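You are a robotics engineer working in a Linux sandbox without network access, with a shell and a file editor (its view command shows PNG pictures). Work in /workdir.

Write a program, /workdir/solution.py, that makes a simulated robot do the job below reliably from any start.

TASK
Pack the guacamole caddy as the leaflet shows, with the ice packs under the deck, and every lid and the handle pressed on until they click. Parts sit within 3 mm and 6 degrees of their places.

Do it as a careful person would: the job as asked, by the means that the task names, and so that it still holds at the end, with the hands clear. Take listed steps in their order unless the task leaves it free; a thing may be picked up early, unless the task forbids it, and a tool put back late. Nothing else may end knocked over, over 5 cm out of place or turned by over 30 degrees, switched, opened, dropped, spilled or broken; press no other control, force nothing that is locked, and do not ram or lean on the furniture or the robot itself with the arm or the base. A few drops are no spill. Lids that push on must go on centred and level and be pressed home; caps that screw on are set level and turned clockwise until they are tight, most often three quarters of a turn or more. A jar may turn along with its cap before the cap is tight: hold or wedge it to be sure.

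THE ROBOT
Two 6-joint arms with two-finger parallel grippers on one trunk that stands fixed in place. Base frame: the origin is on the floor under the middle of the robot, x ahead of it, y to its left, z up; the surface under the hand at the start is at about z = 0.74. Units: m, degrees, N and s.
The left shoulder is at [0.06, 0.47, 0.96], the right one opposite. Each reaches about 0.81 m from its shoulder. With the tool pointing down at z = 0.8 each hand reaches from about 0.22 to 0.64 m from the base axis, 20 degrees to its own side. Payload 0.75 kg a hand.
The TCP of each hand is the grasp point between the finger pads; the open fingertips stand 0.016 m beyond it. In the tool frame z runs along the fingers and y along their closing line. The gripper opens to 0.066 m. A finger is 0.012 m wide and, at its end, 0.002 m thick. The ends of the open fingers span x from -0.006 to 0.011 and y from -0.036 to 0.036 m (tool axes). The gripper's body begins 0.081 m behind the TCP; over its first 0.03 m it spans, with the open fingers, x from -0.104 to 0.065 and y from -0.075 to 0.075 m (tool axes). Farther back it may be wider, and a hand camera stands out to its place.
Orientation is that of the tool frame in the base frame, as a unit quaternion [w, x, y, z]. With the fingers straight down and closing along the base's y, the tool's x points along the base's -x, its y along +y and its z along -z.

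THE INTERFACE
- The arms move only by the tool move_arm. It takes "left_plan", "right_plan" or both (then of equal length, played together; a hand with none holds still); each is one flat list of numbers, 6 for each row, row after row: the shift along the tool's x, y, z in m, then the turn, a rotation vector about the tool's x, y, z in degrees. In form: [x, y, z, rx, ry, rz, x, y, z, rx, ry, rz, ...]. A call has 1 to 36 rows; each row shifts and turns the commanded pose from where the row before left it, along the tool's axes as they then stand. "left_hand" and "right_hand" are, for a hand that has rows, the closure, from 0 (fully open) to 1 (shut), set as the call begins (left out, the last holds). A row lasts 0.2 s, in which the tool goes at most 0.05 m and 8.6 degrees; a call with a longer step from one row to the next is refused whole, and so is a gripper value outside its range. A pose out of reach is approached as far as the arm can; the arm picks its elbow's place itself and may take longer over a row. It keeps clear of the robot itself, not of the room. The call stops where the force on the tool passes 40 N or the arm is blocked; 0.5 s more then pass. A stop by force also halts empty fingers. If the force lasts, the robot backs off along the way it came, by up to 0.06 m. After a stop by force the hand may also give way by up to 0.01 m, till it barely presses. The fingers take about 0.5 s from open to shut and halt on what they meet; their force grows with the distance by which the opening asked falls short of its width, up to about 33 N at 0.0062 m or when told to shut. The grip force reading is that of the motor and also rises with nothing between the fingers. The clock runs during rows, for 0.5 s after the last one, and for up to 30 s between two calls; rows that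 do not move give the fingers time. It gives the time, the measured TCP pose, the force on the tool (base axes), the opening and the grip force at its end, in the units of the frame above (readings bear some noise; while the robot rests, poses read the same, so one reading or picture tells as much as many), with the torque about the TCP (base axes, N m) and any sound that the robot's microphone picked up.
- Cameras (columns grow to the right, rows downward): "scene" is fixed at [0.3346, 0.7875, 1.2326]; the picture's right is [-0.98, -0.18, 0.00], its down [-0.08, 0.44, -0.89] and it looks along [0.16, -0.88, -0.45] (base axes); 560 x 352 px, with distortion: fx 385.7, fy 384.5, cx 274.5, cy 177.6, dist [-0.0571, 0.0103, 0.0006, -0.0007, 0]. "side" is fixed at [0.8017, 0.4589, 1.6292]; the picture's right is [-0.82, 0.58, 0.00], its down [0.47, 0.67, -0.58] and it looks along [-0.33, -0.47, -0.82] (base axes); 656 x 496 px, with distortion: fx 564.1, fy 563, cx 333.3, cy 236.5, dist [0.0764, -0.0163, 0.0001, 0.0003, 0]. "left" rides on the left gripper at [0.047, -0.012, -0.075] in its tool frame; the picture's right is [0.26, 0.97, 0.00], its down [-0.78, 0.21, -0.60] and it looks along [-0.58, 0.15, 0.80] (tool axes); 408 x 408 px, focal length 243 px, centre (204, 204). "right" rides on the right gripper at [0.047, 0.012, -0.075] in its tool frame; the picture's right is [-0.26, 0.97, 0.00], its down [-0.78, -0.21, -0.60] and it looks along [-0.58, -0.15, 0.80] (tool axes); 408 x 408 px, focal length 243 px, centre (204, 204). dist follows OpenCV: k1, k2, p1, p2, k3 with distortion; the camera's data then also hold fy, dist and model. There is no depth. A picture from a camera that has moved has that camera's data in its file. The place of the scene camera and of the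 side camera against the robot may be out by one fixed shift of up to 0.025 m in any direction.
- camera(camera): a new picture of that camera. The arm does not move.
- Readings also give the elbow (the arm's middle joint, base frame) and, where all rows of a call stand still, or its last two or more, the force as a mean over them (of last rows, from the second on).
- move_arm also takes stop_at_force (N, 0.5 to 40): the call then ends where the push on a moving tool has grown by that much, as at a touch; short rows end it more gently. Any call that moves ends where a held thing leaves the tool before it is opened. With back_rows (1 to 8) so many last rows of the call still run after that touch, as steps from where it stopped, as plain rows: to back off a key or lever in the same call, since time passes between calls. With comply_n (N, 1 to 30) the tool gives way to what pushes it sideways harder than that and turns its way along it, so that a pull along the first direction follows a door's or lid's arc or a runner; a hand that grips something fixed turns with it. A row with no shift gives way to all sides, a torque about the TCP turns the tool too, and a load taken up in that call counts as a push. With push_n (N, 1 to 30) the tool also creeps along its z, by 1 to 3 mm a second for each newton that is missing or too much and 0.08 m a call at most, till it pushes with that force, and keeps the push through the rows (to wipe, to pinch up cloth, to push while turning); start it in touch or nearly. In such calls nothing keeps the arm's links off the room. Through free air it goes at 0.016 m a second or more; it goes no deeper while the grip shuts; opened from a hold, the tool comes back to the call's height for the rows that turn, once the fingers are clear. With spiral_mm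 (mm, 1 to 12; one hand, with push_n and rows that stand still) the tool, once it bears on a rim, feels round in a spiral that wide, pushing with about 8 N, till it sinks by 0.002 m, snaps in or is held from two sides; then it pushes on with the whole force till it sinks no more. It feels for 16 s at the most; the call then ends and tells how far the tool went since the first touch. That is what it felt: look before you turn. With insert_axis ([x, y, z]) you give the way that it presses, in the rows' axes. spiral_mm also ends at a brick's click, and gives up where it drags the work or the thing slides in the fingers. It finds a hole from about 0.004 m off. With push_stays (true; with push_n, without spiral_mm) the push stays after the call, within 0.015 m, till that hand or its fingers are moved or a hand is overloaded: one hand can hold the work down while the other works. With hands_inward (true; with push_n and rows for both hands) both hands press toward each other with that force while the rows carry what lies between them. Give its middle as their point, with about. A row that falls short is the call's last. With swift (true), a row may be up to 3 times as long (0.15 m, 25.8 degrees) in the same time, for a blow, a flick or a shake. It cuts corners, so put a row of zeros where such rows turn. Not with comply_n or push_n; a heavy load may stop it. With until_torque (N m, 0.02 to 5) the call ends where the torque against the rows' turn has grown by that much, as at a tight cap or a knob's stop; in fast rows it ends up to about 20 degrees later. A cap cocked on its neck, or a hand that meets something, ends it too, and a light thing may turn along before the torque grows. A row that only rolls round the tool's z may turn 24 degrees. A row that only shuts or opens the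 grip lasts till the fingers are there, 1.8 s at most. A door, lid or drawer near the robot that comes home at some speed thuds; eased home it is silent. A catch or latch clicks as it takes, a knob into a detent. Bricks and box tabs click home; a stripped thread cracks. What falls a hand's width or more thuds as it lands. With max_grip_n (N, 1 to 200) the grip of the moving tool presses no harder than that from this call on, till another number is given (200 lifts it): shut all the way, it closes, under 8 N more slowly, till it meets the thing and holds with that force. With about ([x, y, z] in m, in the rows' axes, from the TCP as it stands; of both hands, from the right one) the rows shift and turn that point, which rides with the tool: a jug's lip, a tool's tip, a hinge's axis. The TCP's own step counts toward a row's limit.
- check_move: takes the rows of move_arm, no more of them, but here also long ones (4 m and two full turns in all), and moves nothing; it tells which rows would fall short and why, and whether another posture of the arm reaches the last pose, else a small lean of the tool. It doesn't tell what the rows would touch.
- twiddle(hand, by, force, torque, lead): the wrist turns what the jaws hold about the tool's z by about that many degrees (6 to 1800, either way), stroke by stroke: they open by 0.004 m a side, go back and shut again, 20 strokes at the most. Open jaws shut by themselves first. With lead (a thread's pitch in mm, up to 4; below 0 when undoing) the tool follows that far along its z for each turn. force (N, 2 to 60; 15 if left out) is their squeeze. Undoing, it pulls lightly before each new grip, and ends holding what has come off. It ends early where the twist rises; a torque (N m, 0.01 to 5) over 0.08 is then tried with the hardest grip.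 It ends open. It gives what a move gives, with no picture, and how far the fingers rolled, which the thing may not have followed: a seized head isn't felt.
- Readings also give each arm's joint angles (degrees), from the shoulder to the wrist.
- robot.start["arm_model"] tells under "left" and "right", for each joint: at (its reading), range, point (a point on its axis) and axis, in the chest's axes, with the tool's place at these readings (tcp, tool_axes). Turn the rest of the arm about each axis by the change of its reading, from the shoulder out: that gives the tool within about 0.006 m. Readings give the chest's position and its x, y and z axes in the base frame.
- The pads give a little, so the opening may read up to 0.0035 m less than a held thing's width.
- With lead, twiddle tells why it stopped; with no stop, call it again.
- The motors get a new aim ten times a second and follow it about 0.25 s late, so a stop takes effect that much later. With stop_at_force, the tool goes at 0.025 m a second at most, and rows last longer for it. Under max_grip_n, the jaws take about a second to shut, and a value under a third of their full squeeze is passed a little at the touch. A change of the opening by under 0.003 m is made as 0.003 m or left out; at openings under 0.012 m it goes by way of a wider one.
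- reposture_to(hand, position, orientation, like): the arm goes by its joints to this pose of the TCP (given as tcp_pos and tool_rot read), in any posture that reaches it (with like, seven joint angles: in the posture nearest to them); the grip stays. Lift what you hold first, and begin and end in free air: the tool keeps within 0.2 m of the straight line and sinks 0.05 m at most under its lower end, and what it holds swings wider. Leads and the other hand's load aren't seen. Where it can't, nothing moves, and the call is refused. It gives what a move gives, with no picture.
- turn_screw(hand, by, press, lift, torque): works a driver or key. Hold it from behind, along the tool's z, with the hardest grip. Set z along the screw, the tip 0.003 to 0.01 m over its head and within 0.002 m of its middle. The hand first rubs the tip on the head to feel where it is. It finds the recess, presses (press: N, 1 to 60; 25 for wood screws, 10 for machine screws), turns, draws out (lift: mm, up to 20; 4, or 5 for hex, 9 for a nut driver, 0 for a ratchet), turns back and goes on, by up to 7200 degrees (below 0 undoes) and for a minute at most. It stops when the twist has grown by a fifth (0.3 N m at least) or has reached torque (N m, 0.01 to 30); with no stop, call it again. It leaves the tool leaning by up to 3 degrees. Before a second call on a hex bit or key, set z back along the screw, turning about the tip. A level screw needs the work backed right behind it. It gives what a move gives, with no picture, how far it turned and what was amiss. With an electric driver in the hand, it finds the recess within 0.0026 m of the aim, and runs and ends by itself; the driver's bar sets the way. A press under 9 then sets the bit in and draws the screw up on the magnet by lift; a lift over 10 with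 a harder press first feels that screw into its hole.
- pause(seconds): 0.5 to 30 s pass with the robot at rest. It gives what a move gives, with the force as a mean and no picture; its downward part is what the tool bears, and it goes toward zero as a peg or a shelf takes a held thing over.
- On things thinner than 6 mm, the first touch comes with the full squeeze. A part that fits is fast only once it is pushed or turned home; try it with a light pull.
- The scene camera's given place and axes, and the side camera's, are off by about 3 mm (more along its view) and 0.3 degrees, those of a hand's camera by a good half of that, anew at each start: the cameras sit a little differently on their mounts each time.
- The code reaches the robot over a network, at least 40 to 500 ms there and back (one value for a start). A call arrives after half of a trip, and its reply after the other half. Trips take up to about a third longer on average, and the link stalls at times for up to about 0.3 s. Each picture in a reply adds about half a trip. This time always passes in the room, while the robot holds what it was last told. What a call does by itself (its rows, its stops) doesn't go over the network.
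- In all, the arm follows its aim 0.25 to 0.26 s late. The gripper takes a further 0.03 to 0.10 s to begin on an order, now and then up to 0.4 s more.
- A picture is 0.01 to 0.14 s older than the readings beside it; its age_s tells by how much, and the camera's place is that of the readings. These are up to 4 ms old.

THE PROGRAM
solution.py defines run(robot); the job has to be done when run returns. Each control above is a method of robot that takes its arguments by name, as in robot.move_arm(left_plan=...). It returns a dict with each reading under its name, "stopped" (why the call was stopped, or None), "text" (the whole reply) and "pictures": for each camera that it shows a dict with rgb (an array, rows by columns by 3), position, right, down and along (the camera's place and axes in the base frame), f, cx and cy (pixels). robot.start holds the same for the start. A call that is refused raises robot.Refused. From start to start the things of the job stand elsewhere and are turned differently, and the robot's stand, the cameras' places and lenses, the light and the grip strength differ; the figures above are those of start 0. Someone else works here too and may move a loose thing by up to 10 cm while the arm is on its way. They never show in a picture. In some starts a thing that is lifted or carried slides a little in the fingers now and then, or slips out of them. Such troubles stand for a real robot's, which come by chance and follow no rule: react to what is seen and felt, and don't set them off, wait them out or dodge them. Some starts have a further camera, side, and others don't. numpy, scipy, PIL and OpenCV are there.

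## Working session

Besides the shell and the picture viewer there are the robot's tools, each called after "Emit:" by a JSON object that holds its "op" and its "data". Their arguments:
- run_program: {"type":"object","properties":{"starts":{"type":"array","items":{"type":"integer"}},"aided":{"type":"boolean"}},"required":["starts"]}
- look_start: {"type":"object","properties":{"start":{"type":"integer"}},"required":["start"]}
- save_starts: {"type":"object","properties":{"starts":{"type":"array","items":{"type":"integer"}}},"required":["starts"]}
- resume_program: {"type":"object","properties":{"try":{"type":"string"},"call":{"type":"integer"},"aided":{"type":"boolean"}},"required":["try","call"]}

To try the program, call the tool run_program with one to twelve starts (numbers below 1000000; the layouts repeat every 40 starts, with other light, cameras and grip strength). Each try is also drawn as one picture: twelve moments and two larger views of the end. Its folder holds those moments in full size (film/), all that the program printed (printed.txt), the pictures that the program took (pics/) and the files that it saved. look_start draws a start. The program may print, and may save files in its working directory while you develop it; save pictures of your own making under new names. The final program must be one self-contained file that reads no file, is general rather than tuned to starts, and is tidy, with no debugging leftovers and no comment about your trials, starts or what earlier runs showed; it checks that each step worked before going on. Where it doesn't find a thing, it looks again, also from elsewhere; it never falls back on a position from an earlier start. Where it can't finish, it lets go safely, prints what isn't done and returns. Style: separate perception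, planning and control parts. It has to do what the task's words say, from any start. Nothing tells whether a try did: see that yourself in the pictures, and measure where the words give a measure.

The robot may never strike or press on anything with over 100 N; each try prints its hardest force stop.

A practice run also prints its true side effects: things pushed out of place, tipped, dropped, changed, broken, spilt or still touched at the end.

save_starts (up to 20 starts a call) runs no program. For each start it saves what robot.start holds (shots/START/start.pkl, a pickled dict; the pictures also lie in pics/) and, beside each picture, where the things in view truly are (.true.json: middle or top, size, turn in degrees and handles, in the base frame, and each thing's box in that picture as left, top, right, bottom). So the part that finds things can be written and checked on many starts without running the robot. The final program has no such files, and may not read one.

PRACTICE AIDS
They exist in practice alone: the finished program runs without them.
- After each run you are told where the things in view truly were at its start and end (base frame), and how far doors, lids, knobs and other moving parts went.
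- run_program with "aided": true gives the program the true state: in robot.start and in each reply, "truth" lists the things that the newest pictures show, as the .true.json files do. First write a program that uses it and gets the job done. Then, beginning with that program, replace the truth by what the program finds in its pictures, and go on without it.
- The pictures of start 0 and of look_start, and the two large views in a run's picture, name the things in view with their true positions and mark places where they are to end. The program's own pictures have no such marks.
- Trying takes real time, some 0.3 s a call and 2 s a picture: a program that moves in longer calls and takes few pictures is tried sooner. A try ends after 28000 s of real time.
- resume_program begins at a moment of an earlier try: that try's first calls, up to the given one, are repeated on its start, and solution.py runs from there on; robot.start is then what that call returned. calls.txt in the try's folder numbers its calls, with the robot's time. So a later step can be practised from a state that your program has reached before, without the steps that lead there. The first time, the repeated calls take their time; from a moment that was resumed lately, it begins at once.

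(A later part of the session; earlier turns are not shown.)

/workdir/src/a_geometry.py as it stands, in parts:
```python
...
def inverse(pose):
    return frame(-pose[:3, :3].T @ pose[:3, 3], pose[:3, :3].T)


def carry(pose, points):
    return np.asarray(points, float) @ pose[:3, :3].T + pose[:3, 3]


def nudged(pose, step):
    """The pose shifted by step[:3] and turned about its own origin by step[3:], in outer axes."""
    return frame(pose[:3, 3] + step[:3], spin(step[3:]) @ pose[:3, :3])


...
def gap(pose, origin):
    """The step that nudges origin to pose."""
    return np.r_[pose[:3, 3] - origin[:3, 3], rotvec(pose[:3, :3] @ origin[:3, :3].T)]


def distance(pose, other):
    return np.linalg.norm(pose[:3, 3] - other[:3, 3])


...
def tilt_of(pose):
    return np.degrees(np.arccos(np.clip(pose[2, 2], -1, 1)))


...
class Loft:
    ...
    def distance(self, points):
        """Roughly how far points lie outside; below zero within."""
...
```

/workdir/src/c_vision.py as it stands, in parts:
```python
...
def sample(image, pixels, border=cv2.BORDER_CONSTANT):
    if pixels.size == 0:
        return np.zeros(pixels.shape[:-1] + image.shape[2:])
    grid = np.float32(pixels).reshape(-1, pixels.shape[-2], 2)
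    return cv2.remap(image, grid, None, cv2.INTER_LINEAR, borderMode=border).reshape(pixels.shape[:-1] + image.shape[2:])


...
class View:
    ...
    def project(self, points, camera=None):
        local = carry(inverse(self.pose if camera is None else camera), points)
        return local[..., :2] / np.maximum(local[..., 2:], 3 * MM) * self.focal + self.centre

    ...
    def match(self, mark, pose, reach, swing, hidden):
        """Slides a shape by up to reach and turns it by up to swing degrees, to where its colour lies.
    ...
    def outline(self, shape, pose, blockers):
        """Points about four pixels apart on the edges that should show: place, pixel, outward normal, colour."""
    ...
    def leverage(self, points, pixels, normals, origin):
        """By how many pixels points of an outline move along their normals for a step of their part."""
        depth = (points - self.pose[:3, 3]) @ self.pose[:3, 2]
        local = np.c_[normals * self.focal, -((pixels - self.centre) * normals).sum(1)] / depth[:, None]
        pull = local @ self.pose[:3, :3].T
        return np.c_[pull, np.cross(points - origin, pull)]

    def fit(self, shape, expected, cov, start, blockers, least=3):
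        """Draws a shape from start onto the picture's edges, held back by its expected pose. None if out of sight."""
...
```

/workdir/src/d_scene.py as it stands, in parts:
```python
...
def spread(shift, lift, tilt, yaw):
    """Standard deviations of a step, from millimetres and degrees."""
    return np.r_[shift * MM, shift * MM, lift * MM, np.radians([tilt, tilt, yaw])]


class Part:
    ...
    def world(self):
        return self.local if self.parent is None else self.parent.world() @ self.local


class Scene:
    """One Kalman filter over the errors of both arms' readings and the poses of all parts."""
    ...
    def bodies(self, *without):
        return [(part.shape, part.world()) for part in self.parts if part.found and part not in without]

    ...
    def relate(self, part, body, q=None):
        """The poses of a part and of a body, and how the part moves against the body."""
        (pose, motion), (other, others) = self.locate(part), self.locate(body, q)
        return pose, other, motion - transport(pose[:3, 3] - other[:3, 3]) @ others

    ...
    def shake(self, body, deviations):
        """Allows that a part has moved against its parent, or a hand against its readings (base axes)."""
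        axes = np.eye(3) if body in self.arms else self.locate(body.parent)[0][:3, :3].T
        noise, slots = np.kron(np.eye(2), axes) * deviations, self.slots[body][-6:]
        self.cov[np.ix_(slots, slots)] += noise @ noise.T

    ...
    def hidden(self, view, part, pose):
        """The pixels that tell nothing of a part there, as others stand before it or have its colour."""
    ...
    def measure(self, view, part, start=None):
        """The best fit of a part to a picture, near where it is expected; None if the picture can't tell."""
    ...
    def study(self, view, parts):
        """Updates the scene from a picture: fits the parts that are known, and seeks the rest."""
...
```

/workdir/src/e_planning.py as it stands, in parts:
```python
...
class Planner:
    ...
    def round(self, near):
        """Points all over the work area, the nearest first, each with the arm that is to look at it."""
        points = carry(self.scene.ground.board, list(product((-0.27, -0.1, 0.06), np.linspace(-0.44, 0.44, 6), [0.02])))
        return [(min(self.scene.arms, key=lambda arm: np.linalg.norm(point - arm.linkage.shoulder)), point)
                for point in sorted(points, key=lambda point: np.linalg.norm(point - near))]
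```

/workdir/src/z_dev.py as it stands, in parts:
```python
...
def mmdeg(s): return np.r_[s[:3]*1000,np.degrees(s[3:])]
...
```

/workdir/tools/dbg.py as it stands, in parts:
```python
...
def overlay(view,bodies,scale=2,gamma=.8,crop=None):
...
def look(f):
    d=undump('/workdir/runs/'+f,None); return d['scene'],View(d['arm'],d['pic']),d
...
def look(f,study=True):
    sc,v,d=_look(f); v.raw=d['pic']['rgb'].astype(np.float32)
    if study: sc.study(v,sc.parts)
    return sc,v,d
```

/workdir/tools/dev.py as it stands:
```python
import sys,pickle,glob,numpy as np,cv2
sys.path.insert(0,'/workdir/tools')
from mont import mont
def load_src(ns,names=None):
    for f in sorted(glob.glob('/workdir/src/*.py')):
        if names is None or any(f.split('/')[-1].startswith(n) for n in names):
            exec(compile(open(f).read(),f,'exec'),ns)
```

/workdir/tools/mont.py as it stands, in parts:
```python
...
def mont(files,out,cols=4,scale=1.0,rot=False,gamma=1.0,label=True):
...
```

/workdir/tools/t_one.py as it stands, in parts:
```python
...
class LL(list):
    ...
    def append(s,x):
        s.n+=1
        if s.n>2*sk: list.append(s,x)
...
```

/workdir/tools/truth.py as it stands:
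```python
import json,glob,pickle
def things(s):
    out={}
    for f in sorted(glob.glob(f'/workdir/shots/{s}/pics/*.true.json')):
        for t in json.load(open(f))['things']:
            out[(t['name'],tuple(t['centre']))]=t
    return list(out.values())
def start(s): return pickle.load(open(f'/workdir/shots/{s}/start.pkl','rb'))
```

```bash
cd /workdir; cat src/g_hands.py src/h_task.py
```

```text
# ======================================================================
# Control: taking, carrying and setting parts
# ======================================================================


class Trouble(Exception):
    """A step did not work out; the text says what was seen or felt."""


LOOSE, SETTLED, SLIP = spread(5, 1, 1, 5), spread(1, 1, 1, 1), spread(1, 1, 1.5, 1.5)
PARKING = {"left": pointing((0.28, 0.38, 1.02)), "right": pointing((0.28, -0.47, 1.02))}
SQUEEZE = {kind: 18 for kind in ("tub", *CUP_HOLES)}
WEIGHTS = {"ice": 1.2, "deck": 1.8, "tub": 2.5, "handle": 1.2}


def misfit(part, pose, goal):
    """How far a part's foot is off a goal sideways, at the worst point."""
    foot = part.shape.points[part.shape.points[:, 2] < 4.5 * MM] if part.period else np.zeros((1, 3))
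    return np.linalg.norm((carry(pose, foot) - carry(goal, foot))[:, :2], axis=1).max()


class Hands:
    """The moves of both hands, each checked by the cameras and the readings."""

    def __init__(self, scene, planner):
        self.scene, self.planner = scene, planner

    def held(self, arm):
        return next((part for part in self.scene.parts if part.parent is arm), None)

    def check(self, arm):
        part = self.held(arm)
        if part and arm.width < arm.bite - 4 * MM:
            self.scene.attach(part, None)
            self.scene.shake(part, 5 * LOOSE)
            raise Trouble(f"the {part.kind} left the fingers")
        if arm.stopped:
            raise Trouble(f"the {arm.side} hand was stopped: {arm.stopped}")

    def travel(self, arm, goal):
        arm.follow(self.planner.route(arm, goal))
        self.check(arm)

    def park(self, arm):
        if distance(arm.world(), PARKING[arm.side]) > 0.06:
            self.travel(arm, PARKING[arm.side])

    def sight(self, arm, *parts):
        """Takes a picture, and tells whether these parts were all made out in it."""
        view = self.scene.look(arm)
        for part in parts:
            if part.seen_in is not view:
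                self.scene.recover(view, part)
        return all(part.seen_in is view for part in parts)

    def settle(self, arm, goal, focus, size, within):
        """Trims a hand's pose by its readings."""
        for _ in range(4):
            step = gap(goal @ frame(focus), arm.world() @ frame(focus))
            if np.linalg.norm(step * [1, 1, 0.5, size / 2, size / 2, size]) < within:
                break
            arm.trim(goal, focus, size)
            self.check(arm)

    def seize(self, part, grasp):
        """Closes a hand on a part, looking twice on the way in."""
        arm, grip, planned = grasp.arm, grasp.grip, part.world()
        self.park(arm.peer)
        arm.jaws(grip.opening * MM)
        brink = part.shape.high[2] - grip.floor * MM
        self.travel(arm, raised(planned @ grasp.hold, brink + 50 * MM))
        for height in (brink + 8 * MM, 0):
            self.scene.loosen(part)
            if not self.sight(arm, part):
                self.scene.assume(part, None, 0 * LOOSE)
                raise Trouble(f"the {part.kind} is not where it was")
            if (np.abs(gap(part.world(), planned)) > spread(15, 15, 12, 12)).any():
                raise Trouble(f"the {part.kind} has moved")
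            arm.glide(raised(part.world() @ grasp.hold, height), 8 * MM)
            self.check(arm)
        self.settle(arm, part.world() @ grasp.hold, 0 * Z, 0.03, 1.2 * MM)
        arm.jaws(0, SQUEEZE.get(part.kind, 200))
        if not -5 * MM < arm.width - grip.width * MM < 3 * MM:
            self.scene.shake(part, LOOSE)
            raise Trouble(f"the fingers closed to {arm.width / MM:.0f} mm on the {part.kind}")
        arm.bite = arm.width
        arm.friction.weigh(WEIGHTS.get(part.kind, 0.5))
        self.scene.attach(part, arm)
        self.scene.shake(part, SLIP)

    def take(self, part, grasp):
        arm = grasp.arm
        self.seize(part, grasp)
        arm.glide(raised(arm.world(), 45 * MM), 8 * MM)
        self.check(arm)
        self.sight(arm, part)

    def release(self, arm, part, grip, parent):
        """Opens the fingers a little, and draws them up and away."""
        self.scene.attach(part, parent)
        self.scene.shake(part, SETTLED)
        arm.friction.weigh(0)
        arm.jaws((grip.width + (3 if part.kind == "ice" else 7)) * MM)
        arm.glide(raised(arm.world(), part.shape.high[2] - grip.floor * MM + 45 * MM), 8 * MM)
        self.check(arm)

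    def align(self, arm, part, carrier, goal, height):
        """Brings a held part over its goal, till a picture shows that it is there."""
        for _ in range(6):
            self.settle(arm, raised(goal(), height) @ inverse(part.local), part.local[:3, 3], part.size, 0.5 * MM)
            self.scene.shake(part, SLIP / 4)
            if self.sight(arm, part, carrier) and misfit(part, part.world(), goal()) < 0.7 * MM:
                return

    def sink(self, arm, part, goal):
        """Lowers a held part onto its goal in short steps, till it is there or sticks. Gives what is left to go."""
        push, left = 0, (part.world() - goal())[2, 3]
        while push <= 6 and left > 0.5 * MM:
            aim = raised(goal(), max(left - 6 * MM, -MM)) @ inverse(part.local)
            arm.trim(aim, part.local[:3, 3], part.size, True, push)
            self.check(arm)
            before, left = left, (part.world() - goal())[2, 3]
            if before - left < MM:
                push += 3 if left > 2 * MM else np.inf
        return left

    def snap(self, arm, part):
        """Presses a part on, harder each time, till it clicks."""
        clicks = arm.clicks
        for newtons in (10, 16, 22, 28, 34):
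            if arm.clicks == clicks:
                arm.press(newtons, part.world()[:3, 3])
        return arm.clicks > clicks

    def put(self, part, grasp, seat):
        """Sets a held part into a seat or down on a spot, and lets go of it."""
        arm = grasp.arm
        like = self.planner.setting(grasp._replace(hold=inverse(part.local)), part, place_of(seat))[1]
        if like is None:
            like = self.planner.setting(grasp, part, place_of(seat))[1]

        def goal():
            return place_of(seat) @ like

        self.travel(arm, raised(goal(), seat.depth + 30 * MM) @ inverse(part.local))
        self.scene.shake(part, SLIP)
        self.sight(arm, part)
        arm.glide(raised(goal(), seat.depth + 4 * MM) @ inverse(part.local), 8 * MM)
        if seat.carrier:
            self.align(arm, part, seat.carrier, goal, seat.depth + 4 * MM)
        clicks = arm.clicks
        left = self.sink(arm, part, goal)
        if seat.snaps and arm.clicks == clicks and not self.snap(arm, part):
            raise Trouble(f"the {part.kind} did not click")
        if not seat.snaps and left > 3 * MM:
            raise Trouble(f"the {part.kind} stuck {left / MM:.0f} mm above its place")
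        self.release(arm, part, grasp.grip, seat.carrier and self.scene.base)
        self.sight(arm, part)

    def draw(self, base, grasp, goal):
        """Slides the base over the board by its wall."""
        arm = grasp.arm
        self.seize(base, grasp)
        arm.follow([raised(pose, 1.5 * MM) @ inverse(base.local)
                    for pose in self.planner.sweep(base.world(), goal, 18)] + [goal @ inverse(base.local)], touching=True)
        self.check(arm)
        self.release(arm, base, grasp.grip, None)
        self.scene.assume(base, *self.scene.resting(base, *base.world()[:2, 3], yaw_of(base.world())))
        self.sight(arm, base)


# ======================================================================
# The job
# ======================================================================

SURVEY = {"left": [(0.26, 0.06, 1.05, 0, 0), (0.43, 0.06, 1.0, -10, 18), (0.48, 0.27, 1.0, 0, 14), (0.26, 0.33, 1.05, 0, 0)],
          "right": [(0.26, -0.45, 1.05, 0, 0), (0.48, -0.46, 1.0, 0, 14), (0.46, -0.2, 1.0, 10, 14), (0.26, -0.2, 1.05, 0, 0)]}


class Packer:
    """Works through the leaflet."""

    def __init__(self, robot):
        self.left, self.right = Arm(robot, "left"), Arm(robot, "right")
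        self.left.peer, self.right.peer = self.right, self.left
        self.scene = Scene([self.left, self.right])
        self.planner = Planner(self.scene)
        self.hands = Hands(self.scene, self.planner)
        self.seats, self.packed = leaflet(self.scene), []
        self.berthed = False

    def survey(self):
        views = []
        for arm in self.scene.arms:
            for x, y, z, azimuth, pitch in SURVEY[arm.side]:
                arm.glide(self.planner.tucked(arm, pointing((x, y, z), azimuth, pitch)), 0.04)
                views.append(View(arm, arm.picture()))
        self.scene.open_with(views)

    def seek(self, part):
        """Looks for a part from one viewpoint after another, till it is found."""
        for arm, target in self.planner.round(self.scene.ground.board[:3, 3]):
            if part.found:
                return
            pose = self.planner.viewpoint(arm, target, ranges=(0.2, 0.25, 0.3))
            if pose is not None:
                self.hands.park(arm.peer)
                self.hands.travel(arm, pose)
                self.scene.look(arm)
        if not part.found:
            raise Trouble(f"the {part.kind} is nowhere to be seen")

    def stage(self, part, grasps, goal, bodies, gain=-np.inf):
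        """Puts a part down on the table, from where the right hand can bring it to a goal; False if that's no help."""
        plan = self.planner.relay(part, grasps, self.right, goal, bodies)
        if plan is None or plan[2] > -gain:
            return False
        self.hands.take(part, plan[0])
        self.hands.put(part, plan[0], Seat(part.kind, None, plan[1], 0, False))
        return True

    def fetch_base(self):
        """One step toward having the base within the right hand's reach: clears a part away, or draws the base."""
        base = self.scene.base
        berth, blocking = self.planner.berth(self.right, base)
        self.planner.reserved = [(base.shape, pose) for pose in self.planner.sweep(base.world(), berth)]
        if blocking:
            part = blocking[0]
            goal = berth @ frame(0.04 * Z) @ next(seat.pose for seat in self.seats if seat.kind == part.kind)
            if not self.stage(part, self.planner.grasps(part, self.scene.arms), goal, []):
                raise Trouble(f"the {part.kind} can't be cleared away")
            return
        grasp = self.planner.transfer(base, self.planner.grasps(base, [self.right]), berth)
        if grasp is None:
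            raise Trouble("the base can't be reached")
        self.hands.draw(base, grasp, berth)
        self.planner.reserved, self.berthed = [], True

    def fill(self, seat):
        """One step toward filling a seat: brings a part into it, or nearer."""
        goal = place_of(seat)
        part = min((each for each in self.scene.of_kind(seat.kind) if each not in self.packed),
                   key=lambda each: each.world()[0, 3] if each.found else np.inf)
        self.seek(part)
        grasps = self.planner.grasps(part, self.scene.arms)
        grasp = self.planner.transfer(part, grasps, goal)
        if (grasp is None or grasp.cost > 11) and self.stage(part, grasps, goal, self.scene.bodies(part),
                                                             2 - grasp.cost if grasp else -np.inf):
            return
        if grasp is None:
            raise Trouble(f"the {part.kind} can't be reached")
        self.hands.take(part, grasp)
        self.hands.put(part, grasp, seat)
        self.packed.append(part)

    def step(self):
        if self.scene.ground is None:
            self.survey()
            for part in self.scene.parts:
                self.seek(part)
        elif not self.berthed:
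            self.fetch_base()
        else:
            self.fill(self.seats[len(self.packed)])

    def work(self):
        while len(self.packed) < len(self.seats):
            self.step()


def run(robot):
    Packer(robot).work()
```

```bash
cd /workdir; cat src/z_dev.py build.py tools/dbg.py tools/t_look.py tools/lg.sh tools/t_plan.py
```

```text
# ---------------- dev hooks ----------------
import sys,os,pickle,time,traceback,types,json
np.set_printoptions(linewidth=200,suppress=True,precision=1)
DEV=json.loads('@@DEV@@')
KINDS={'ice':'ice','deck':'deck','guacamole':'tub','cup lid':'lid','cover':'cover','shaker':'shaker','handle':'handle','caddy':'base','red':'red','purple':'purple','cilantro':'green','yellow':'yellow'}
class Log:
    f=None; n=0; t=0; truth={}; pics=0; last=None
def log(*a):
    Log.f.write(' '.join(('%.1f'%x if isinstance(x,(float,np.floating)) else str(x)) for x in a)+'\n'); Log.f.flush()
def mmdeg(s): return np.r_[s[:3]*1000,np.degrees(s[3:])]
class Spy:
    def __init__(s,r): s.r=r; s.start=r.start; s.Refused=r.Refused
    def __getattr__(s,n):
        def call(**k):
            rep=getattr(s.r,n)(**k); Log.n+=1; Log.t=rep.get('t',Log.t); Log.last=rep
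            extra=[l for l in rep['text'].split('\n') if any(w in l.lower() for w in('click','sound','thud','short','reach','slid','left the'))]
            if rep['stopped'] or extra: log('   !call',Log.n,n,rep['stopped'],extra)
            return rep
        return call
def overlay(view,bodies,scale=2,gamma=.8):
    im=(255*(np.clip(view.image[...,::-1],0,255)/255.)**gamma).astype(np.uint8)
    e=(view.free>0)&grown(view.free==0,1); im[e]=(0,0,255)
    im=cv2.resize(im,None,fx=scale,fy=scale,interpolation=cv2.INTER_CUBIC)
    for k,(sh,po) in enumerate(bodies):
        if sample(view.free,view.project(carry(po,sh.hull))).mean()<.03: continue
        P,uv,n,c=view.outline(sh,po,bodies[:k]+bodies[k+1:])
        for (u,v),ci in zip(uv,c): cv2.circle(im,(int(((u+.5)*scale-.5)*16),int(((v+.5)*scale-.5)*16)),12,(255,0,255) if ci else (0,255,255),-1,cv2.LINE_AA,4)
    return np.ascontiguousarray(im[::-1,::-1])
class Pk(pickle.Pickler):
    def persistent_id(s,o):
        if isinstance(o,Spy): return ('robot',0)
        if isinstance(o,View): return ('none',0)
        if isinstance(o,Shape):
            for k,v in SHAPES.items():
                if v is o: return ('shape',k)
            for k,v in MARKS.items():
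                if v is o: return ('mark',k)
        if isinstance(o,type) and globals().get(o.__name__) is o and o.__name__ in OWN: return ('class',o.__name__)
class Un(pickle.Unpickler):
    def persistent_load(s,p): return {'robot':lambda k:s.robot,'none':lambda k:None,'shape':SHAPES.get,'mark':MARKS.get,'class':globals().get}[p[0]](p[1])
OWN=['Packer','Hands','Planner','Scene','Part','Arm','Linkage','Friction','Ground','Seat','Grip','Grasp']
def dump(o,name):
    with open(name,'wb') as f: Pk(f).dump(o)
def undump(name,robot):
    with open(name,'rb') as f:
        u=Un(f); u.robot=robot; return u.load()
def show(x):
    if isinstance(x,Part): return x.kind
    if isinstance(x,Arm): return x.side
    if isinstance(x,Grasp): return '%s%s/h%.0f/p%.0f/c%.1f'%(x.arm.side,x.grip.at,x.grip.heading,np.degrees(np.arccos(-x.hold[2,2])),x.cost)
    if isinstance(x,Seat): return 'seat%s'%(place_of(x)[:3,3]*1000)
    if isinstance(x,np.ndarray) and x.shape==(4,4): return '%s/az%.0f/p%.0f'%(x[:3,3]*1000,np.degrees(np.arctan2(-x[0,1],x[1,1])),np.degrees(np.arccos(np.clip(abs(x[2,2]),0,1))))
    if isinstance(x,(float,np.floating)): return '%.4g'%x
    if isinstance(x,(int,bool,np.bool_,str)): return str(x)
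    return ''
def trace(cls,name,ind,ret=False):
    f=getattr(cls,name)
    def g(self,*a,**k):
        log(' '*ind+'#%d t%.0f %s'%(Log.n,Log.t,name),*map(show,a))
        try: r=f(self,*a,**k)
        except Trouble as e:
            if not getattr(e,'told',0): e.told=1; log('TROUBLE',e); print('#%d TROUBLE'%Log.n,e)
            raise
        if ret: log(' '*ind+'-> %s'%name,show(r))
        return r
    setattr(cls,name,g)
def hook():
    for n in('take','put','draw'): trace(Hands,n,0)
    for n in('release','travel','align'): trace(Hands,n,1)
    for n in('sink','snap'): trace(Hands,n,1,True)
    def moved(name):
        f=getattr(Arm,name)
        def g(self,*a,**k):
            b=self.world(); f(self,*a,**k); w=self.world()
            goal=a[0] if name=='trim' else a[0][-1] if name=='follow' else b
            if name=='trim': e=gap(w@frame(a[1]),goal@frame(a[1]))
            else: e=gap(w,goal)
            log('    #%d %s'%(Log.n,name),show(a[0]) if name in('jaws','press') else '','moved',(w-b)[:3,3]*1000,'err',mmdeg(e),'F',self.force,'w',self.width*1000)
        setattr(Arm,name,g)
    for n in('trim','follow','press','jaws'): moved(n)
    send0=Arm.send
    def send(self,aims):
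        q0=self.q; r=send0(self,aims)
        with open('moves.pkl','ab') as f: pickle.dump(dict(n=Log.n,side=self.side,q0=q0,aims=np.array(aims),q=self.q,w=self.width,F=self.force,stopped=self.stopped,target=getattr(Log,'target',None),state=self.friction.state.copy(),held=getattr(Log,'held',None)),f)
        return r
    Arm.send=send
    drive0=Arm.drive
    def drive(self,track,*a,**k):
        Log.target=track[-1]; drive0(self,track,*a,**k); Log.target=None
    Arm.drive=drive
    att0=Scene.attach
    def attach(self,part,parent):
        att0(self,part,parent); Log.held=next((p.kind for p in self.parts if p.parent in self.arms),None)
    Scene.attach=attach
    rec0=Scene.recover
    def recover(self,view,part):
        fits.clear(); b=part.world(); rec0(self,view,part); log('     recover',part.kind,*fits,part.seen_in is view,mmdeg(gap(part.world(),b)))
    Scene.recover=recover
    pic0=Arm.picture
    def picture(self):
        p=pic0(self); Log.pics+=1; Log.pic=p; return p
    Arm.picture=picture
    acc0=Scene.accept; meas0=Scene.measure; fits=[]
    def measure(self,view,part,start=None):
        r=meas0(self,view,part,start)
        if r: fits.append('%s:%d/%.2f'%(part.kind[:3],r.count,r.support))
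        return r
    Scene.measure=measure
    study0=Scene.study
    def study(self,view,parts):
        if self.ground is None or getattr(view,'old',0) or not hasattr(self,'live'):
            return study0(self,view,parts)
        fits.clear(); dump(dict(scene=self,arm=view.arm,pic=Log.pic,truth=Log.last.get('truth')),'look%03d.pkl'%Log.n)
        held=[p for p in self.parts if p.parent in self.arms]; before=[p.local for p in held]
        study0(self,view,parts)
        log('   #%d look'%Log.n,view.arm.side,*fits,*['inhand%s'%mmdeg(gap(p.local,b)) for p,b in zip(held,before)])
        T=Log.last.get('truth')
        if T:
            E={}
            for p in self.parts:
                if p.found and p.seen_in is view:
                    c=carry(p.world(),Z*p.shape.high[2]/2); ts=[t for t in T if next((v for n,v in KINDS.items() if n in t['name']),0)==p.kind]
                    if ts:
                        t=min(ts,key=lambda t:np.linalg.norm(c-t['centre'])); E[p]='%s%s'%(p.kind[:3],np.round((c-t['centre'])*1000).astype(int))+('t%.0f/%d'%(tilt_of(p.world()),t['tilt']) if t['tilt'] or tilt_of(p.world())>1 else '')
            log('      err',*E.values())
        cv2.imwrite('look%03d.jpg'%Log.n,overlay(view,self.bodies()))
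    Scene.study=study
    open0=Scene.open_with
    def open_with(self,views):
        open0(self,views); self.live=1
        log('survey missing',[p.kind for p in self.parts if not p.found])
        cv2.imwrite('survey.jpg',np.vstack([np.hstack([(v.refresh(),overlay(v,self.bodies(),1))[1] for v in views[i:i+4]]) for i in(0,4)]))
    Scene.open_with=open_with
    step0=Packer.step
    def step(self):
        dump(self,'ckpt%03d.pkl'%Log.n); log('== call',Log.n,'t',Log.t,'packed',len(self.packed),'cpu',time.process_time())
        if len(self.packed)>=DEV.get('until',99): raise SystemExit
        n=len(self.packed); step0(self)
        if len(self.packed)>n:
            p=self.packed[-1]; s=self.seats[n]; rel=inverse(place_of(s))@p.world(); log('SEATED',p.kind,rel[:3,3]*1000,'tilt',tilt_of(rel),'yaw',wrap(yaw_of(rel),p.period or 1))
    Packer.step=step
run_plain=run
def run(robot):
    Log.f=open('log.txt','w'); hook(); spy=Spy(robot); t0=time.time()
    try:
        if robot.start.get('t',0)>0:
            Log.n=int(DEV['ckpt'].split('ckpt')[-1][:3]); P=undump(DEV['ckpt'],spy); P.seats=leaflet(P.scene); P.work()
        else: run_plain(spy)
    except SystemExit: pass
    except Exception:
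        tb=traceback.format_exc(); log(tb); print(tb[-400:])
    print('calls',Log.n,'pics',Log.pics,'t',Log.t,'real %.0f cpu %.0f'%(time.time()-t0,time.process_time()))
import sys,glob,json
final='final' in sys.argv
opt=dict(a.split('=') for a in sys.argv[1:] if '=' in a)
opt={k:int(v) if v.isdigit() else v for k,v in opt.items()}
if 'ckpt' in opt: opt['ckpt']='/workdir/runs/'+opt['ckpt']
s=''.join(open(f).read() for f in sorted(glob.glob('/workdir/src/*.py')) if not(final and 'z_dev' in f))
s=s.replace('@@DEV@@',json.dumps(opt)); compile(s,'solution.py','exec'); open('/workdir/solution.py','w').write(s); print(len(s.split('\n')),'lines',opt)
from dev import *
import time
load_src(globals(),['a_','b_','c_','d_','e_','f_','g_','h_'])
np.set_printoptions(linewidth=200,suppress=True,precision=2)
KIND={'ice':'ice','deck':'deck','guacamole':'tub','cup lid':'lid','cover':'cover','shaker':'shaker','handle':'handle','caddy':'base','red':'red','purple':'purple','cilantro':'green','yellow':'yellow','board':'board'}
def kind_of(t): return next((v for n,v in KIND.items() if n in t['name']),None)
def overlay(view,bodies,scale=2,gamma=.8,crop=None):
    im=(255*(np.clip(view.image[...,::-1],0,255)/255.)**gamma).astype(np.uint8)
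    e=(view.free>0)&grown(view.free==0,1); im[e]=(0,0,255)
    x0,y0,x1,y1=crop or (0,0,408,408)
    im=cv2.resize(im[y0:y1,x0:x1],None,fx=scale,fy=scale,interpolation=cv2.INTER_CUBIC)
    for k,(sh,po) in enumerate(bodies):
        P,uv,n,c=view.outline(sh,po,bodies[:k]+bodies[k+1:])
        for (u,v),ci in zip(uv,c):
            cv2.circle(im,(int(((u-x0+.5)*scale-.5)*16),int(((v-y0+.5)*scale-.5)*16)),12,(255,0,255) if ci else (0,255,255),-1,cv2.LINE_AA,4)
    return np.ascontiguousarray(im[::-1,::-1])
class Fake:
    def __init__(s,start): s.start=start
import json
_ns=globals()
_src=open('/workdir/src/z_dev.py').read()
exec(_src[_src.index('KINDS='):_src.index('def overlay')]+_src[_src.index('class Pk('):_src.index('def trace')],_ns)
def look(f):
    d=undump('/workdir/runs/'+f,None); return d['scene'],View(d['arm'],d['pic']),d
def rect(v,pose,z,x0,x1,y0,y1,k=12,tick=5,gamma=.7,axes=(0,1)):
    xs=np.arange(x0,x1,1/k); ys=np.arange(y1,y0,-1/k); g=np.full((len(ys),len(xs),3),float(z)); g[...,axes[0]]=xs; g[...,axes[1]]=ys[:,None]
    im=sample(v.raw,v.project(carry(pose,g*MM)))[...,::-1]; im=np.clip(im/np.percentile(im,99),0,1)**gamma*255; im=np.ascontiguousarray(im.astype(np.uint8))
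    for x in range(int(np.ceil(x0/tick))*tick,x1,tick):
        u=int((x-x0)*k); im[::6,u]=(0,0,255); cv2.putText(im,str(x),(u+1,10),0,.35,(0,255,255),1)
    for y in range(int(np.ceil(y0/tick))*tick,y1,tick):
        u=min(int((y1-y)*k),len(ys)-1); im[u,::6]=(0,0,255); cv2.putText(im,str(y),(1,u-2),0,.35,(0,255,255),1)
    return im
_look=look
def look(f,study=True):
    sc,v,d=_look(f); v.raw=d['pic']['rgb'].astype(np.float32)
    if study: sc.study(v,sc.parts)
    return sc,v,d
from dbg import *
m0=Scene.measure
def measure(self,view,part,start=None):
    b=part.world(); r=m0(self,view,part,start)
    if r: print('%s:%d/%.2f'%(part.kind[:3],r.count,r.support),mmdeg(gap(r.pose,b)).round(1),end=' ')
    return r
Scene.measure=measure
ims=[]
for f in sys.argv[1:]:
    print(f,end=' '); sc,v,d=look(f); print(); ims.append(overlay(v,sc.bodies()))
mont(ims[-2:],'/workdir/view/a.png',min(2,len(ims)))
#!/bin/bash
# usage: lg.sh run from to  (compact log)
awk -v a=$2 -v b=$3 '{ if (match($0,/#[0-9]+/)) n=substr($0,RSTART+1,RLENGTH-1)+0; if (n>=a && n<=b) print }' /workdir/runs/$1/log.txt | grep -v "^  File\|^    [a-z~]\|^     *[~^]" | sed -E 's/ +/ /g; s/\[ /[/g; s/ \]/]/g; s/-?0\.([] ])/0\1/g' | cut -c1-${4:-200}
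from dbg import *
import truth as T
class G(Ground):
    def __init__(s,b): s.board=b; s.bare=s.GRID[...,0]>b[0,3]-.39
def build(s):
    st=T.start(s); A=[Arm(Fake(st),k) for k in('left','right')]; sc=Scene(A)
    ts=T.things(s); dk=[t for t in ts if 'deck' in t['name']][0]['centre']; sc.ground=G(flat(dk[0]-.06,dk[1]-.295,.74))
    ts=[t for t in ts if kind_of(t) not in(None,'base','board')]+[dict(name='caddy',centre=[dk[0]-.03,dk[1]-.295,.7805],tilt=0,yaw=-90)]
    for t in ts:
        k=kind_of(t); p=next(p for p in sc.of_kind(k) if not p.found); po=sc.resting(p,*t['centre'][:2],t['yaw']+(90 if k in('deck','base','handle') else 0))[0]
        if k=='deck': po[2,3]=.761
        p.local=po
    return sc,Planner(sc)
def desc(g,pose):
    t=pose@g.hold; h=g.hold
    return '%s%.0f/%.0f'%(g.arm.side[0],np.degrees(np.arccos(-h[2,2])),g.cost)
def run(s):
    t0=time.time(); sc,pl=build(s); L,R=sc.arms; base=sc.parts[0]; out=[]
    miss=[p.kind for p in sc.parts if not p.found]
    if miss: print(s,'no truth',miss); return
    goal,block=pl.berth(R,base); out.append('base%s %.0f %.3f'%((goal-base.world())[:2,3].round(2),yaw_of(goal),pl.stretch(R,goal)))
    pl.reserved=[(base.shape,p) for p in pl.sweep(base.world(),goal)]
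    def grasps(p): return pl.grasps(p,[L,R])
    def relay(p,to,bodies):
        r=pl.relay(p,grasps(p),R,to,bodies)
        if not r: out.append('FAIL-relay-'+p.kind); return
        out.append('%s>%s%s'%(p.kind,desc(r[0],p.world()),r[1][:2,3].round(2))); p.local=r[1]
    for p in block: relay(p,goal@flat(0,.082,.04,90),[])
    g=pl.transfer(base,pl.grasps(base,[R]),goal); out.append(desc(g,goal) if g else 'FAIL-drag'); base.local=goal; pl.reserved=[]
    done=[]
    for seat in leaflet(sc):
        p=next(p for p in sc.of_kind(seat.kind) if p not in done); to=seat.carrier.world()@seat.pose
        g=pl.transfer(p,grasps(p),to)
        if not g or g.cost>11:
            relay(p,to,sc.bodies(p)); g=pl.transfer(p,grasps(p),to)
        out.append(p.kind[:3]+':'+desc(g,to) if g else 'FAIL-'+p.kind); p.local=to; done.append(p)
    print(s,'%.0fs'%(time.time()-t0),*out,flush=True)
for s in map(int,sys.argv[1:]): run(s)
```

```bash
cd /workdir/tools; python t_look.py 016_start0/look066.pkl; ./lg.sh 016_start0 60 70
```

```text
016_start0/look066.pkl dec:131/0.91 [ 0.5 -0.1  0.3  0.  -0.  -0.1] 
#61 t0 draw base right(-78.5, -80)/h90/p0/c8.1 [504.8 -129.4 752.]/az20/p0
 #62 jaws 0.026 moved [0 0.5 0.5] err [0 0.5 0.5 0 -0.1 0.3] F [-0.8 -0.2 -0.8] w 25.7
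 #62 t119 travel right [546.6 -176.9 875.7]/az90/p0
 #63 follow moved [208.9 348.1 51.3] err [-1.5 -0.2 0.9 -0.1 0.3 0.3] F [0.1 -1.1 -0.6] w 25.7
 #64 look right bas:427/0.55 dec:170/0.91 bas:424/0.55
 err dec[3 3 0]
 recover base bas:424/0.55 bas:422/0.74 bas:400/0.84 True [2.5 2. -2. 0.9 -1.4 0]
 #65 follow moved [2.3 0.7 -51.3] err [-1.2 -0.9 -3.3 -0.2 0.1 0.1] F [1.5 0.7 0.5] w 25.7
 #66 look right dec:131/0.91
 err dec[3 3 0]
 recover base False [0 0 0 0 0 0]
TROUBLE the base is not where it was
Traceback (most recent call last):
<run_path>.Trouble: the base is not where it was
```

View /workdir/view/a.png

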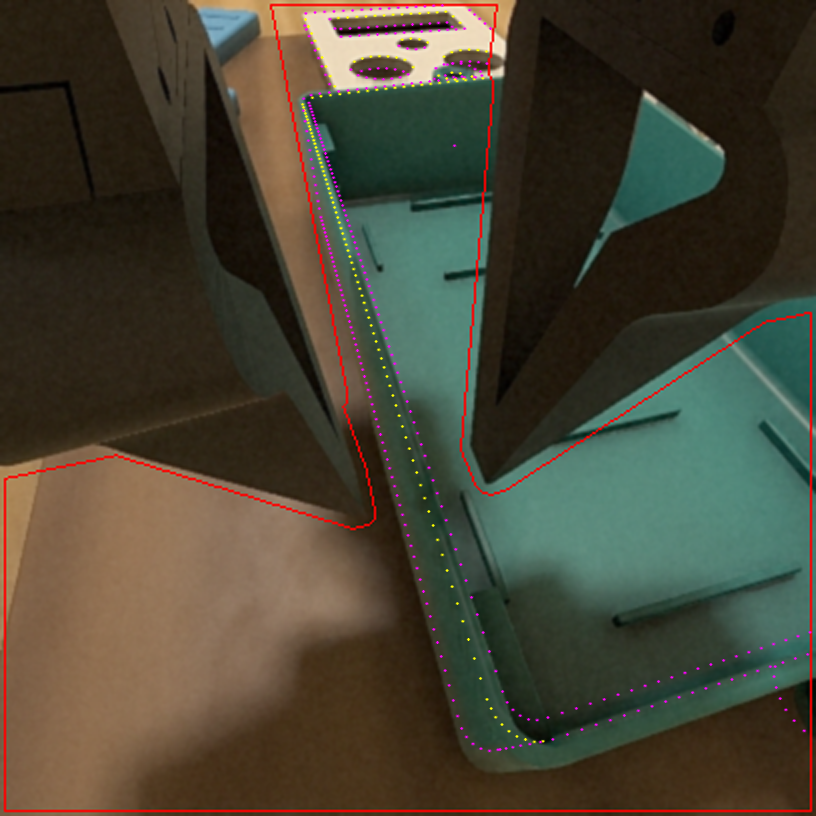

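```bash
cd /workdir/tools; cat > /tmp/a.py <<'E'
from dbg import *
sc,v,d=look('016_start0/look066.pkl',False)
part=sc.base
pose, hand, motion = sc.relate(part, v.arm, v.q)
cov= motion @ sc.cov @ motion.T
print(mmdeg(np.sqrt(np.diag(cov))), sample(v.free, v.project(carry(pose, part.shape.hull))).mean())
doubt=np.sqrt(cov[0,0]+cov[1,1])
s,share,c=v.match(part.mark,pose,2.5*doubt,7,sc.hidden(v,part,pose)); print(mmdeg(gap(s,pose)),share,c)
f=v.fit(part.shape,pose,cov,pose,sc.bodies(part)); print(f.count,f.support,mmdeg(gap(f.pose,pose)), tilt_of(f.pose))
v1=overlay(v,[(part.shape,f.pose)])
sc,v,d=look('016_start0/look064.pkl',False); part=sc.base
pose, hand, motion = sc.relate(part, v.arm, v.q); cov= motion @ sc.cov @ motion.T
print(mmdeg(np.sqrt(np.diag(cov))))
f=v.fit(part.shape,pose,cov,pose,sc.bodies(part)); print(f.count,f.support,mmdeg(gap(f.pose,pose)), tilt_of(f.pose))
f2=sc.measure(v,part); print(f2.count,f2.support,mmdeg(gap(f2.pose,pose)))
mont([v1,overlay(v,[(part.shape,f.pose)])],'/workdir/view/a.png',2)
E
PYTHONPATH=. python /tmp/a.py
```

```text
Traceback (most recent call last):
  File "/tmp/a.py", line 1, in <module>
    from dbg import *
  File "/workdir/tools/dbg.py", line 1, in <module>
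    from dev import *
  File "/workdir/tools/dev.py", line 1, in <module>
    import sys,pickle,glob,numpy as np,cv2
ModuleNotFoundError: No module named 'cv2'
```

View /workdir/view/a.png

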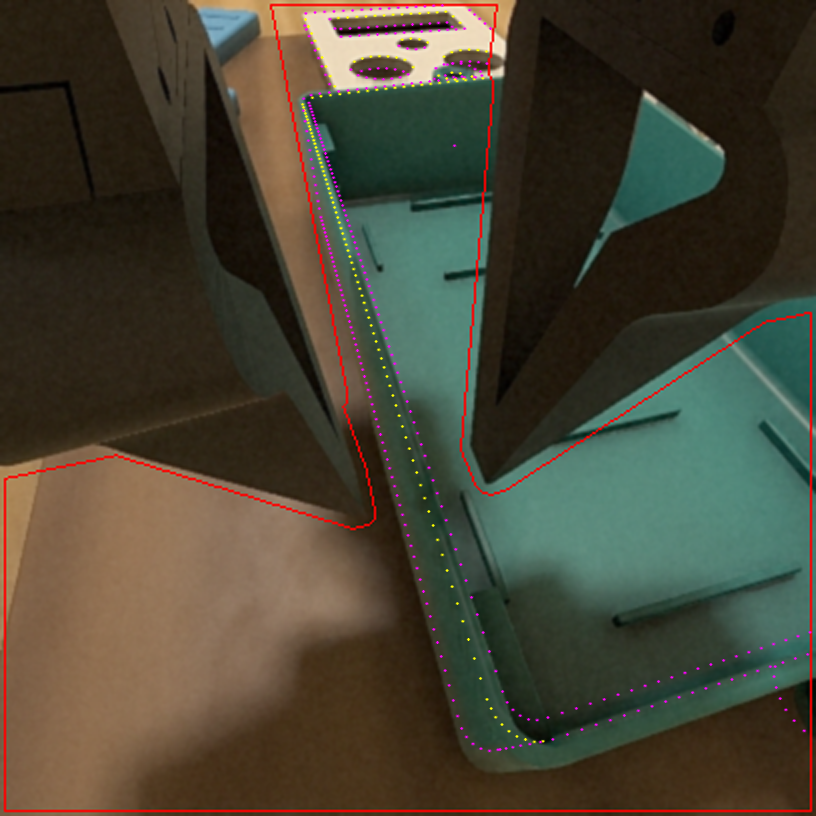

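```bash
cd /workdir/tools; cp /tmp/a.py x.py; python x.py
```

```text
[3.03 3.01 0.82 0.94 0.97 3.  ] 0.5410801
[ 2.67 12.46  0.   -0.   -0.   -1.17] 0.39611632 0.67103684
368 0.7644639387293263 [ 0.75  0.56 -0.15  0.83 -0.83  0.52] 2.8381759936783255
[3.15 3.16 0.96 0.55 0.56 3.01]
399 0.8070052017894419 [ 2.13  0.28 -0.79 -0.07 -0.31 -0.56] 0.3640782368040553
428 0.5409381225082124 [ 2.52 11.55 -2.33 -1.78 -0.27 -1.1 ]
```

View /workdir/view/a.png

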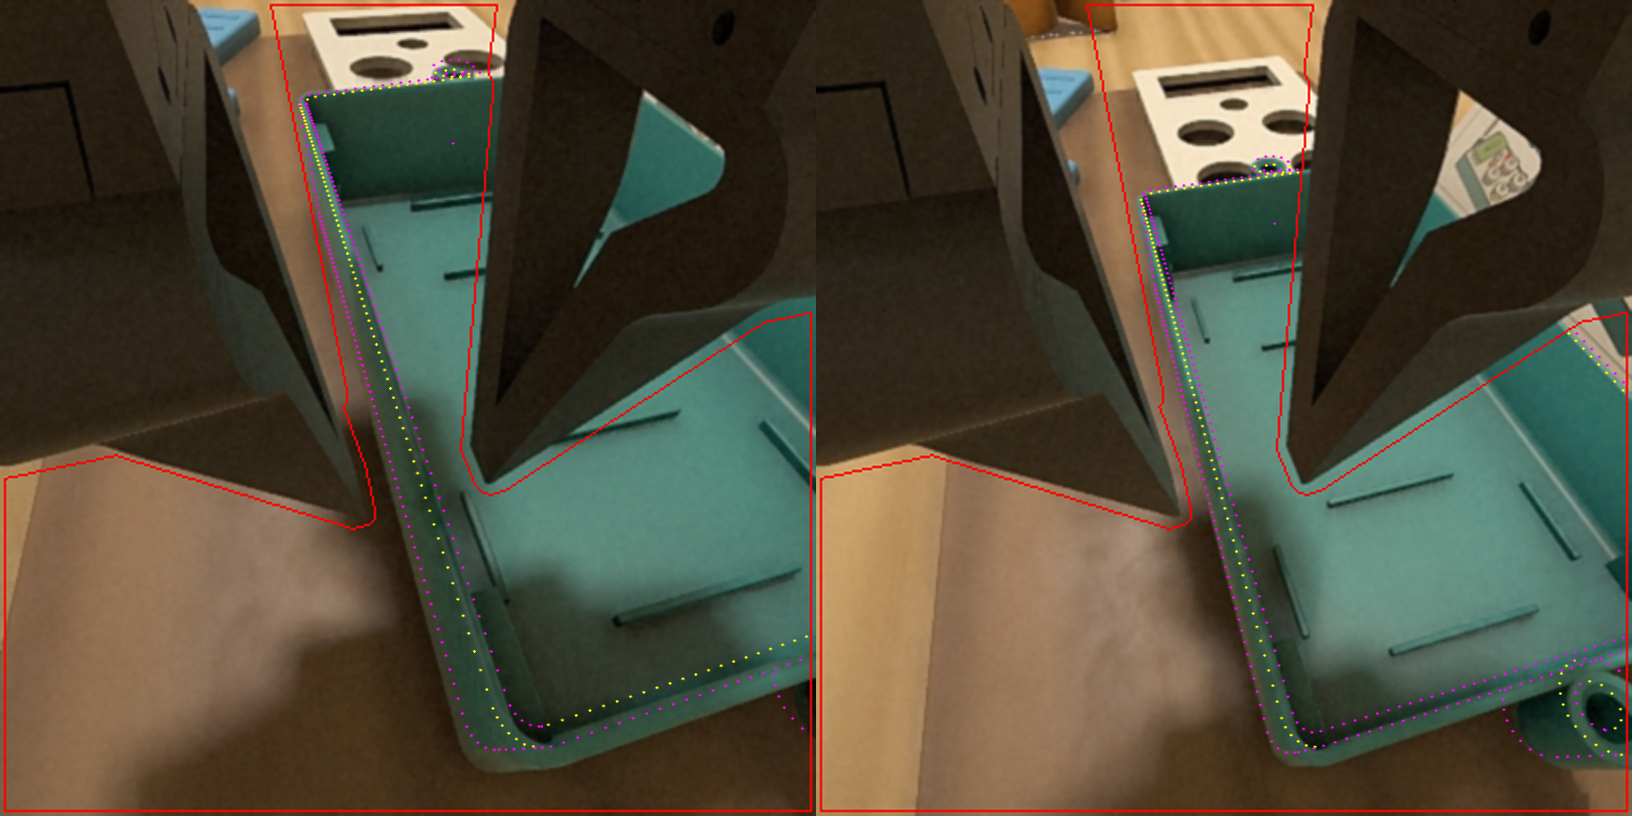

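```bash
cd /workdir/tools; ls ../runs; ls ../runs/012_start0/look*.pkl | wc -l; ls ../runs/015_start0/look*.pkl | wc -l; cat dev.py t_survey.py; cat > t_fit.py <<'E'
# robustness of Scene.measure: perturb well-fitted parts and see if they come back
from dbg import *
rng=np.random.default_rng(1); res={}; t0=time.time()
files=sys.argv[2:]; K=float(sys.argv[1])
for f in files:
    f=f.split('runs/')[-1]
    sc,v,d=look(f,False)
    for p in sc.parts: p.size=p.shape.high[1]
    sc.study(v,sc.parts); sc.study(v,sc.parts)
    for p in sc.parts:
        if p.seen_in is not v or distance(p.world(),v.pose)>.22: continue
        g=sc.measure(v,p)
        if not g or g.support<.8 or g.count<50: continue
        P,uv,n,c=v.outline(p.shape,g.pose,sc.bodies(p)); lev=v.leverage(P,uv,n,g.pose[:3,3])
        loc,cov=p.local,sc.cov.copy()
        for k in range(4):
            dev=K*(spread(3,1,.7,3) if p.parent is None else spread(1,1,1.5,1.5))
            sc.cov=cov.copy(); sc.shake(p,dev); w=nudged(p.world(),rng.normal(size=6)*dev); p.local=w if p.parent is None else inverse(p.parent.world())@w
            r=sc.measure(v,p); p.local=loc
            e=np.sqrt(np.mean((lev@gap(r.pose,g.pose))**2)) if r else 99
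            res.setdefault(p.kind+('*' if p.parent in sc.arms else ''),[]).append((e,r.support if r else 0))
            if e>1.5 and r and r.support>.68: print('BAD',f,p.kind,'%.1f %.2f/%.2f'%(e,r.support,g.support),mmdeg(gap(r.pose,g.pose)).round(1))
        sc.cov=cov
for k,r in res.items():
    r=np.array(r); print(k,len(r),'good %d badaccepted %d rejected %d'%(((r[:,0]<1.5)&(r[:,1]>.68)).sum(),((r[:,0]>=1.5)&(r[:,1]>.68)).sum(),(r[:,1]<=.68).sum()),'med %.2f'%np.median(r[:,0]))
print('%.0fs'%(time.time()-t0))
E
python t_fit.py 1 ../runs/012_start0/look*.pkl ../runs/015_start0/look*.pkl 2>&1 | tail -40
```

```text
002_start1
004_start0
005_start0
006_start0
007_start0
008_start0
008_start1
009_start0
009_start2
010_start0
010_start11
010_start14
010_start18
010_start2
010_start21
010_start28
010_start3
010_start33
010_start5
010_start7
010_start9
011_start0
012_start0
013_start0
014_start0
014_start18
015_start0
016_start0
29
12
import sys,pickle,glob,numpy as np,cv2
sys.path.insert(0,'/workdir/tools')
from mont import mont
def load_src(ns,names=None):
    for f in sorted(glob.glob('/workdir/src/*.py')):
        if names is None or any(f.split('/')[-1].startswith(n) for n in names):
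            exec(compile(open(f).read(),f,'exec'),ns)
from dbg import *
import truth as T
def run(s,show=False,verbose=False):
    L=pickle.load(open(f'/workdir/runs/010_start{s}/log.pkl','rb'))
    A={k:Arm(Fake(L['start']),k) for k in('left','right')}; sc=Scene(list(A.values())); V=[]
    t0=time.time()
    for p in L['pics']:
        a=A[p['side']]; a.q=a.linkage.solve(camera_pose(p['pic'])@inverse(a.mount)); a.width=p['width']
        if a.cast is None: a.cast=colour_cast(p['pic'])
        V.append(View(a,p['pic']))
    if verbose:
        f0=View.fit
        def fit(self,shape,*k,**kw):
            r=f0(self,shape,*k,**kw); print(' ',V.index(self),[n for n,x in SHAPES.items() if x is shape][0],r and '%d %.2f'%r[3:],end=';'); return r
        View.fit=fit
    sc.open_with(V); dt=time.time()-t0
    ts=T.things(s); dk=[t for t in ts if 'deck' in t['name']][0]['centre']
    ts=[t for t in ts if kind_of(t) not in(None,'base','board')]+[dict(name='caddy',centre=[dk[0]-.03,dk[1]-.295,.7805],tilt=0,yaw=-90)]
    P=[];Q=[];N=[]
    for p in sc.parts:
        if not p.found: continue
        c=carry(p.world(),Z*p.shape.high[2]/2); t=min((t for t in ts if kind_of(t)==p.kind),key=lambda t:np.linalg.norm(c-t['centre'])); P.append(c);Q.append(t['centre']);N.append((p,t))
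    P,Q=np.array(P),np.array(Q); d=P-Q; m=np.median(d,0); ok=np.linalg.norm(d-m,axis=1)<.02
    cp,cq=P[ok].mean(0),Q[ok].mean(0); a_,b_=P[ok]-cp,Q[ok]-cq; th=np.degrees(np.arctan2((b_[:,0]*a_[:,1]-b_[:,1]*a_[:,0]).sum(),(a_[:,:2]*b_[:,:2]).sum()))
    e=(P-cp-(Q-cq)@turn(Z,th).T)*1000; e[:,2]=d[:,2]*1000
    bad=[f'{p.kind}{x.round(1)}t{tilt_of(p.world()):.0f}/{t["tilt"]}' for (p,t),x in zip(N,e) if np.abs(x).max()>2 or abs(tilt_of(p.world())-t['tilt'])>4]
    be=(sc.ground.board[:2,3]-cp[:2]-((np.array([dk[0]-.06,dk[1]-.295,0])-cq)@turn(Z,th).T)[:2])*1000
    print(f'{s}: {dt:.0f}s off{((cp-cq)*1000)[:2].round(0)} {th:.1f} med {np.median(np.abs(e),0)} board{be.round(0)} {yaw_of(sc.ground.board):.0f} lens',*[((a.lens-a.mount)[:3,3]*1000).round(1) for a in A.values()],'MISSING',[p.kind for p in sc.parts if not p.found],*bad,flush=True)
    if show:
        for v in V: v.refresh()
        mont([overlay(v,sc.bodies()+[(SHAPES['board'],sc.ground.board)],1) for v in V],'/workdir/view/a.png',4)
    return sc,V
if __name__=='__main__':
    S=list(map(int,sys.argv[1:])) or [0,2,3,5,7,9,11,14,18,21,28,33]
    for s in S: run(s,len(S)==1,len(S)==1)
BAD 012_start0/look119.pkl ice 2.8 0.90/0.90 [ 1.3  0.3 -0.4 -0.4  0.6 -0.1]
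BAD 012_start0/look119.pkl ice 3.1 0.89/0.90 [ 1.3  0.6 -1.9  1.  -0.9 -0.3]
BAD 012_start0/look119.pkl ice 3.1 0.90/0.90 [ 1.4  0.3 -0.7 -0.2  0.6 -0.1]
BAD 012_start0/look119.pkl ice 2.9 0.91/0.90 [ 1.3  0.3 -0.5 -0.3  0.6 -0.1]
BAD 012_start0/look163.pkl ice 8.6 0.83/0.92 [-0.9  3.6 -0.6 -1.4 -0.7 -0.1]
BAD 012_start0/look171.pkl ice 2.3 0.84/0.87 [ 0.9 -0.2 -0.5  0.8 -0.3  0.9]
BAD 012_start0/look171.pkl ice 6.2 0.84/0.87 [ 2.9  0.2 -1.3  0.1  0.3  0.7]
BAD 012_start0/look171.pkl ice 2.1 0.89/0.87 [ 0.3 -0.5 -0.9  1.  -1.   0.9]
BAD 012_start0/look171.pkl ice 5.8 0.84/0.87 [ 2.6  0.3 -0.9  0.3  0.3  0.8]
BAD 015_start0/look021.pkl tub 1.5 0.90/0.91 [ 0.1 -2.1 -1.8 -2.2 -0.7  0.7]
BAD 015_start0/look021.pkl tub 1.6 0.89/0.91 [ 0.3 -0.  -1.9  0.3 -0.9  0.8]
BAD 015_start0/look021.pkl tub 1.7 0.89/0.91 [ 0.4  0.4 -1.8  0.9 -1.1  0.8]
BAD 015_start0/look027.pkl tub 2.8 0.92/0.92 [ 1.2 -0.4 -0.8  0.4  0.3 -0.1]
BAD 015_start0/look027.pkl tub 2.6 0.91/0.92 [ 0.9 -0.7 -0.6 -0.   0.7 -0. ]
BAD 015_start0/look029.pkl tub 2.5 0.90/0.92 [ 1.1  0.2 -0.1 -0.8  0.2  0. ]
ice 48 good 48 badaccepted 0 rejected 0 med 0.15
ice* 40 good 31 badaccepted 9 rejected 0 med 0.19
base 20 good 0 badaccepted 0 rejected 20 med 99.00
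deck 8 good 8 badaccepted 0 rejected 0 med 0.06
deck* 8 good 8 badaccepted 0 rejected 0 med 0.07
tub 12 good 9 badaccepted 3 rejected 0 med 0.16
tub* 8 good 5 badaccepted 3 rejected 0 med 0.26
cover 12 good 12 badaccepted 0 rejected 0 med 0.17
cover* 8 good 8 badaccepted 0 rejected 0 med 0.28
16s
```

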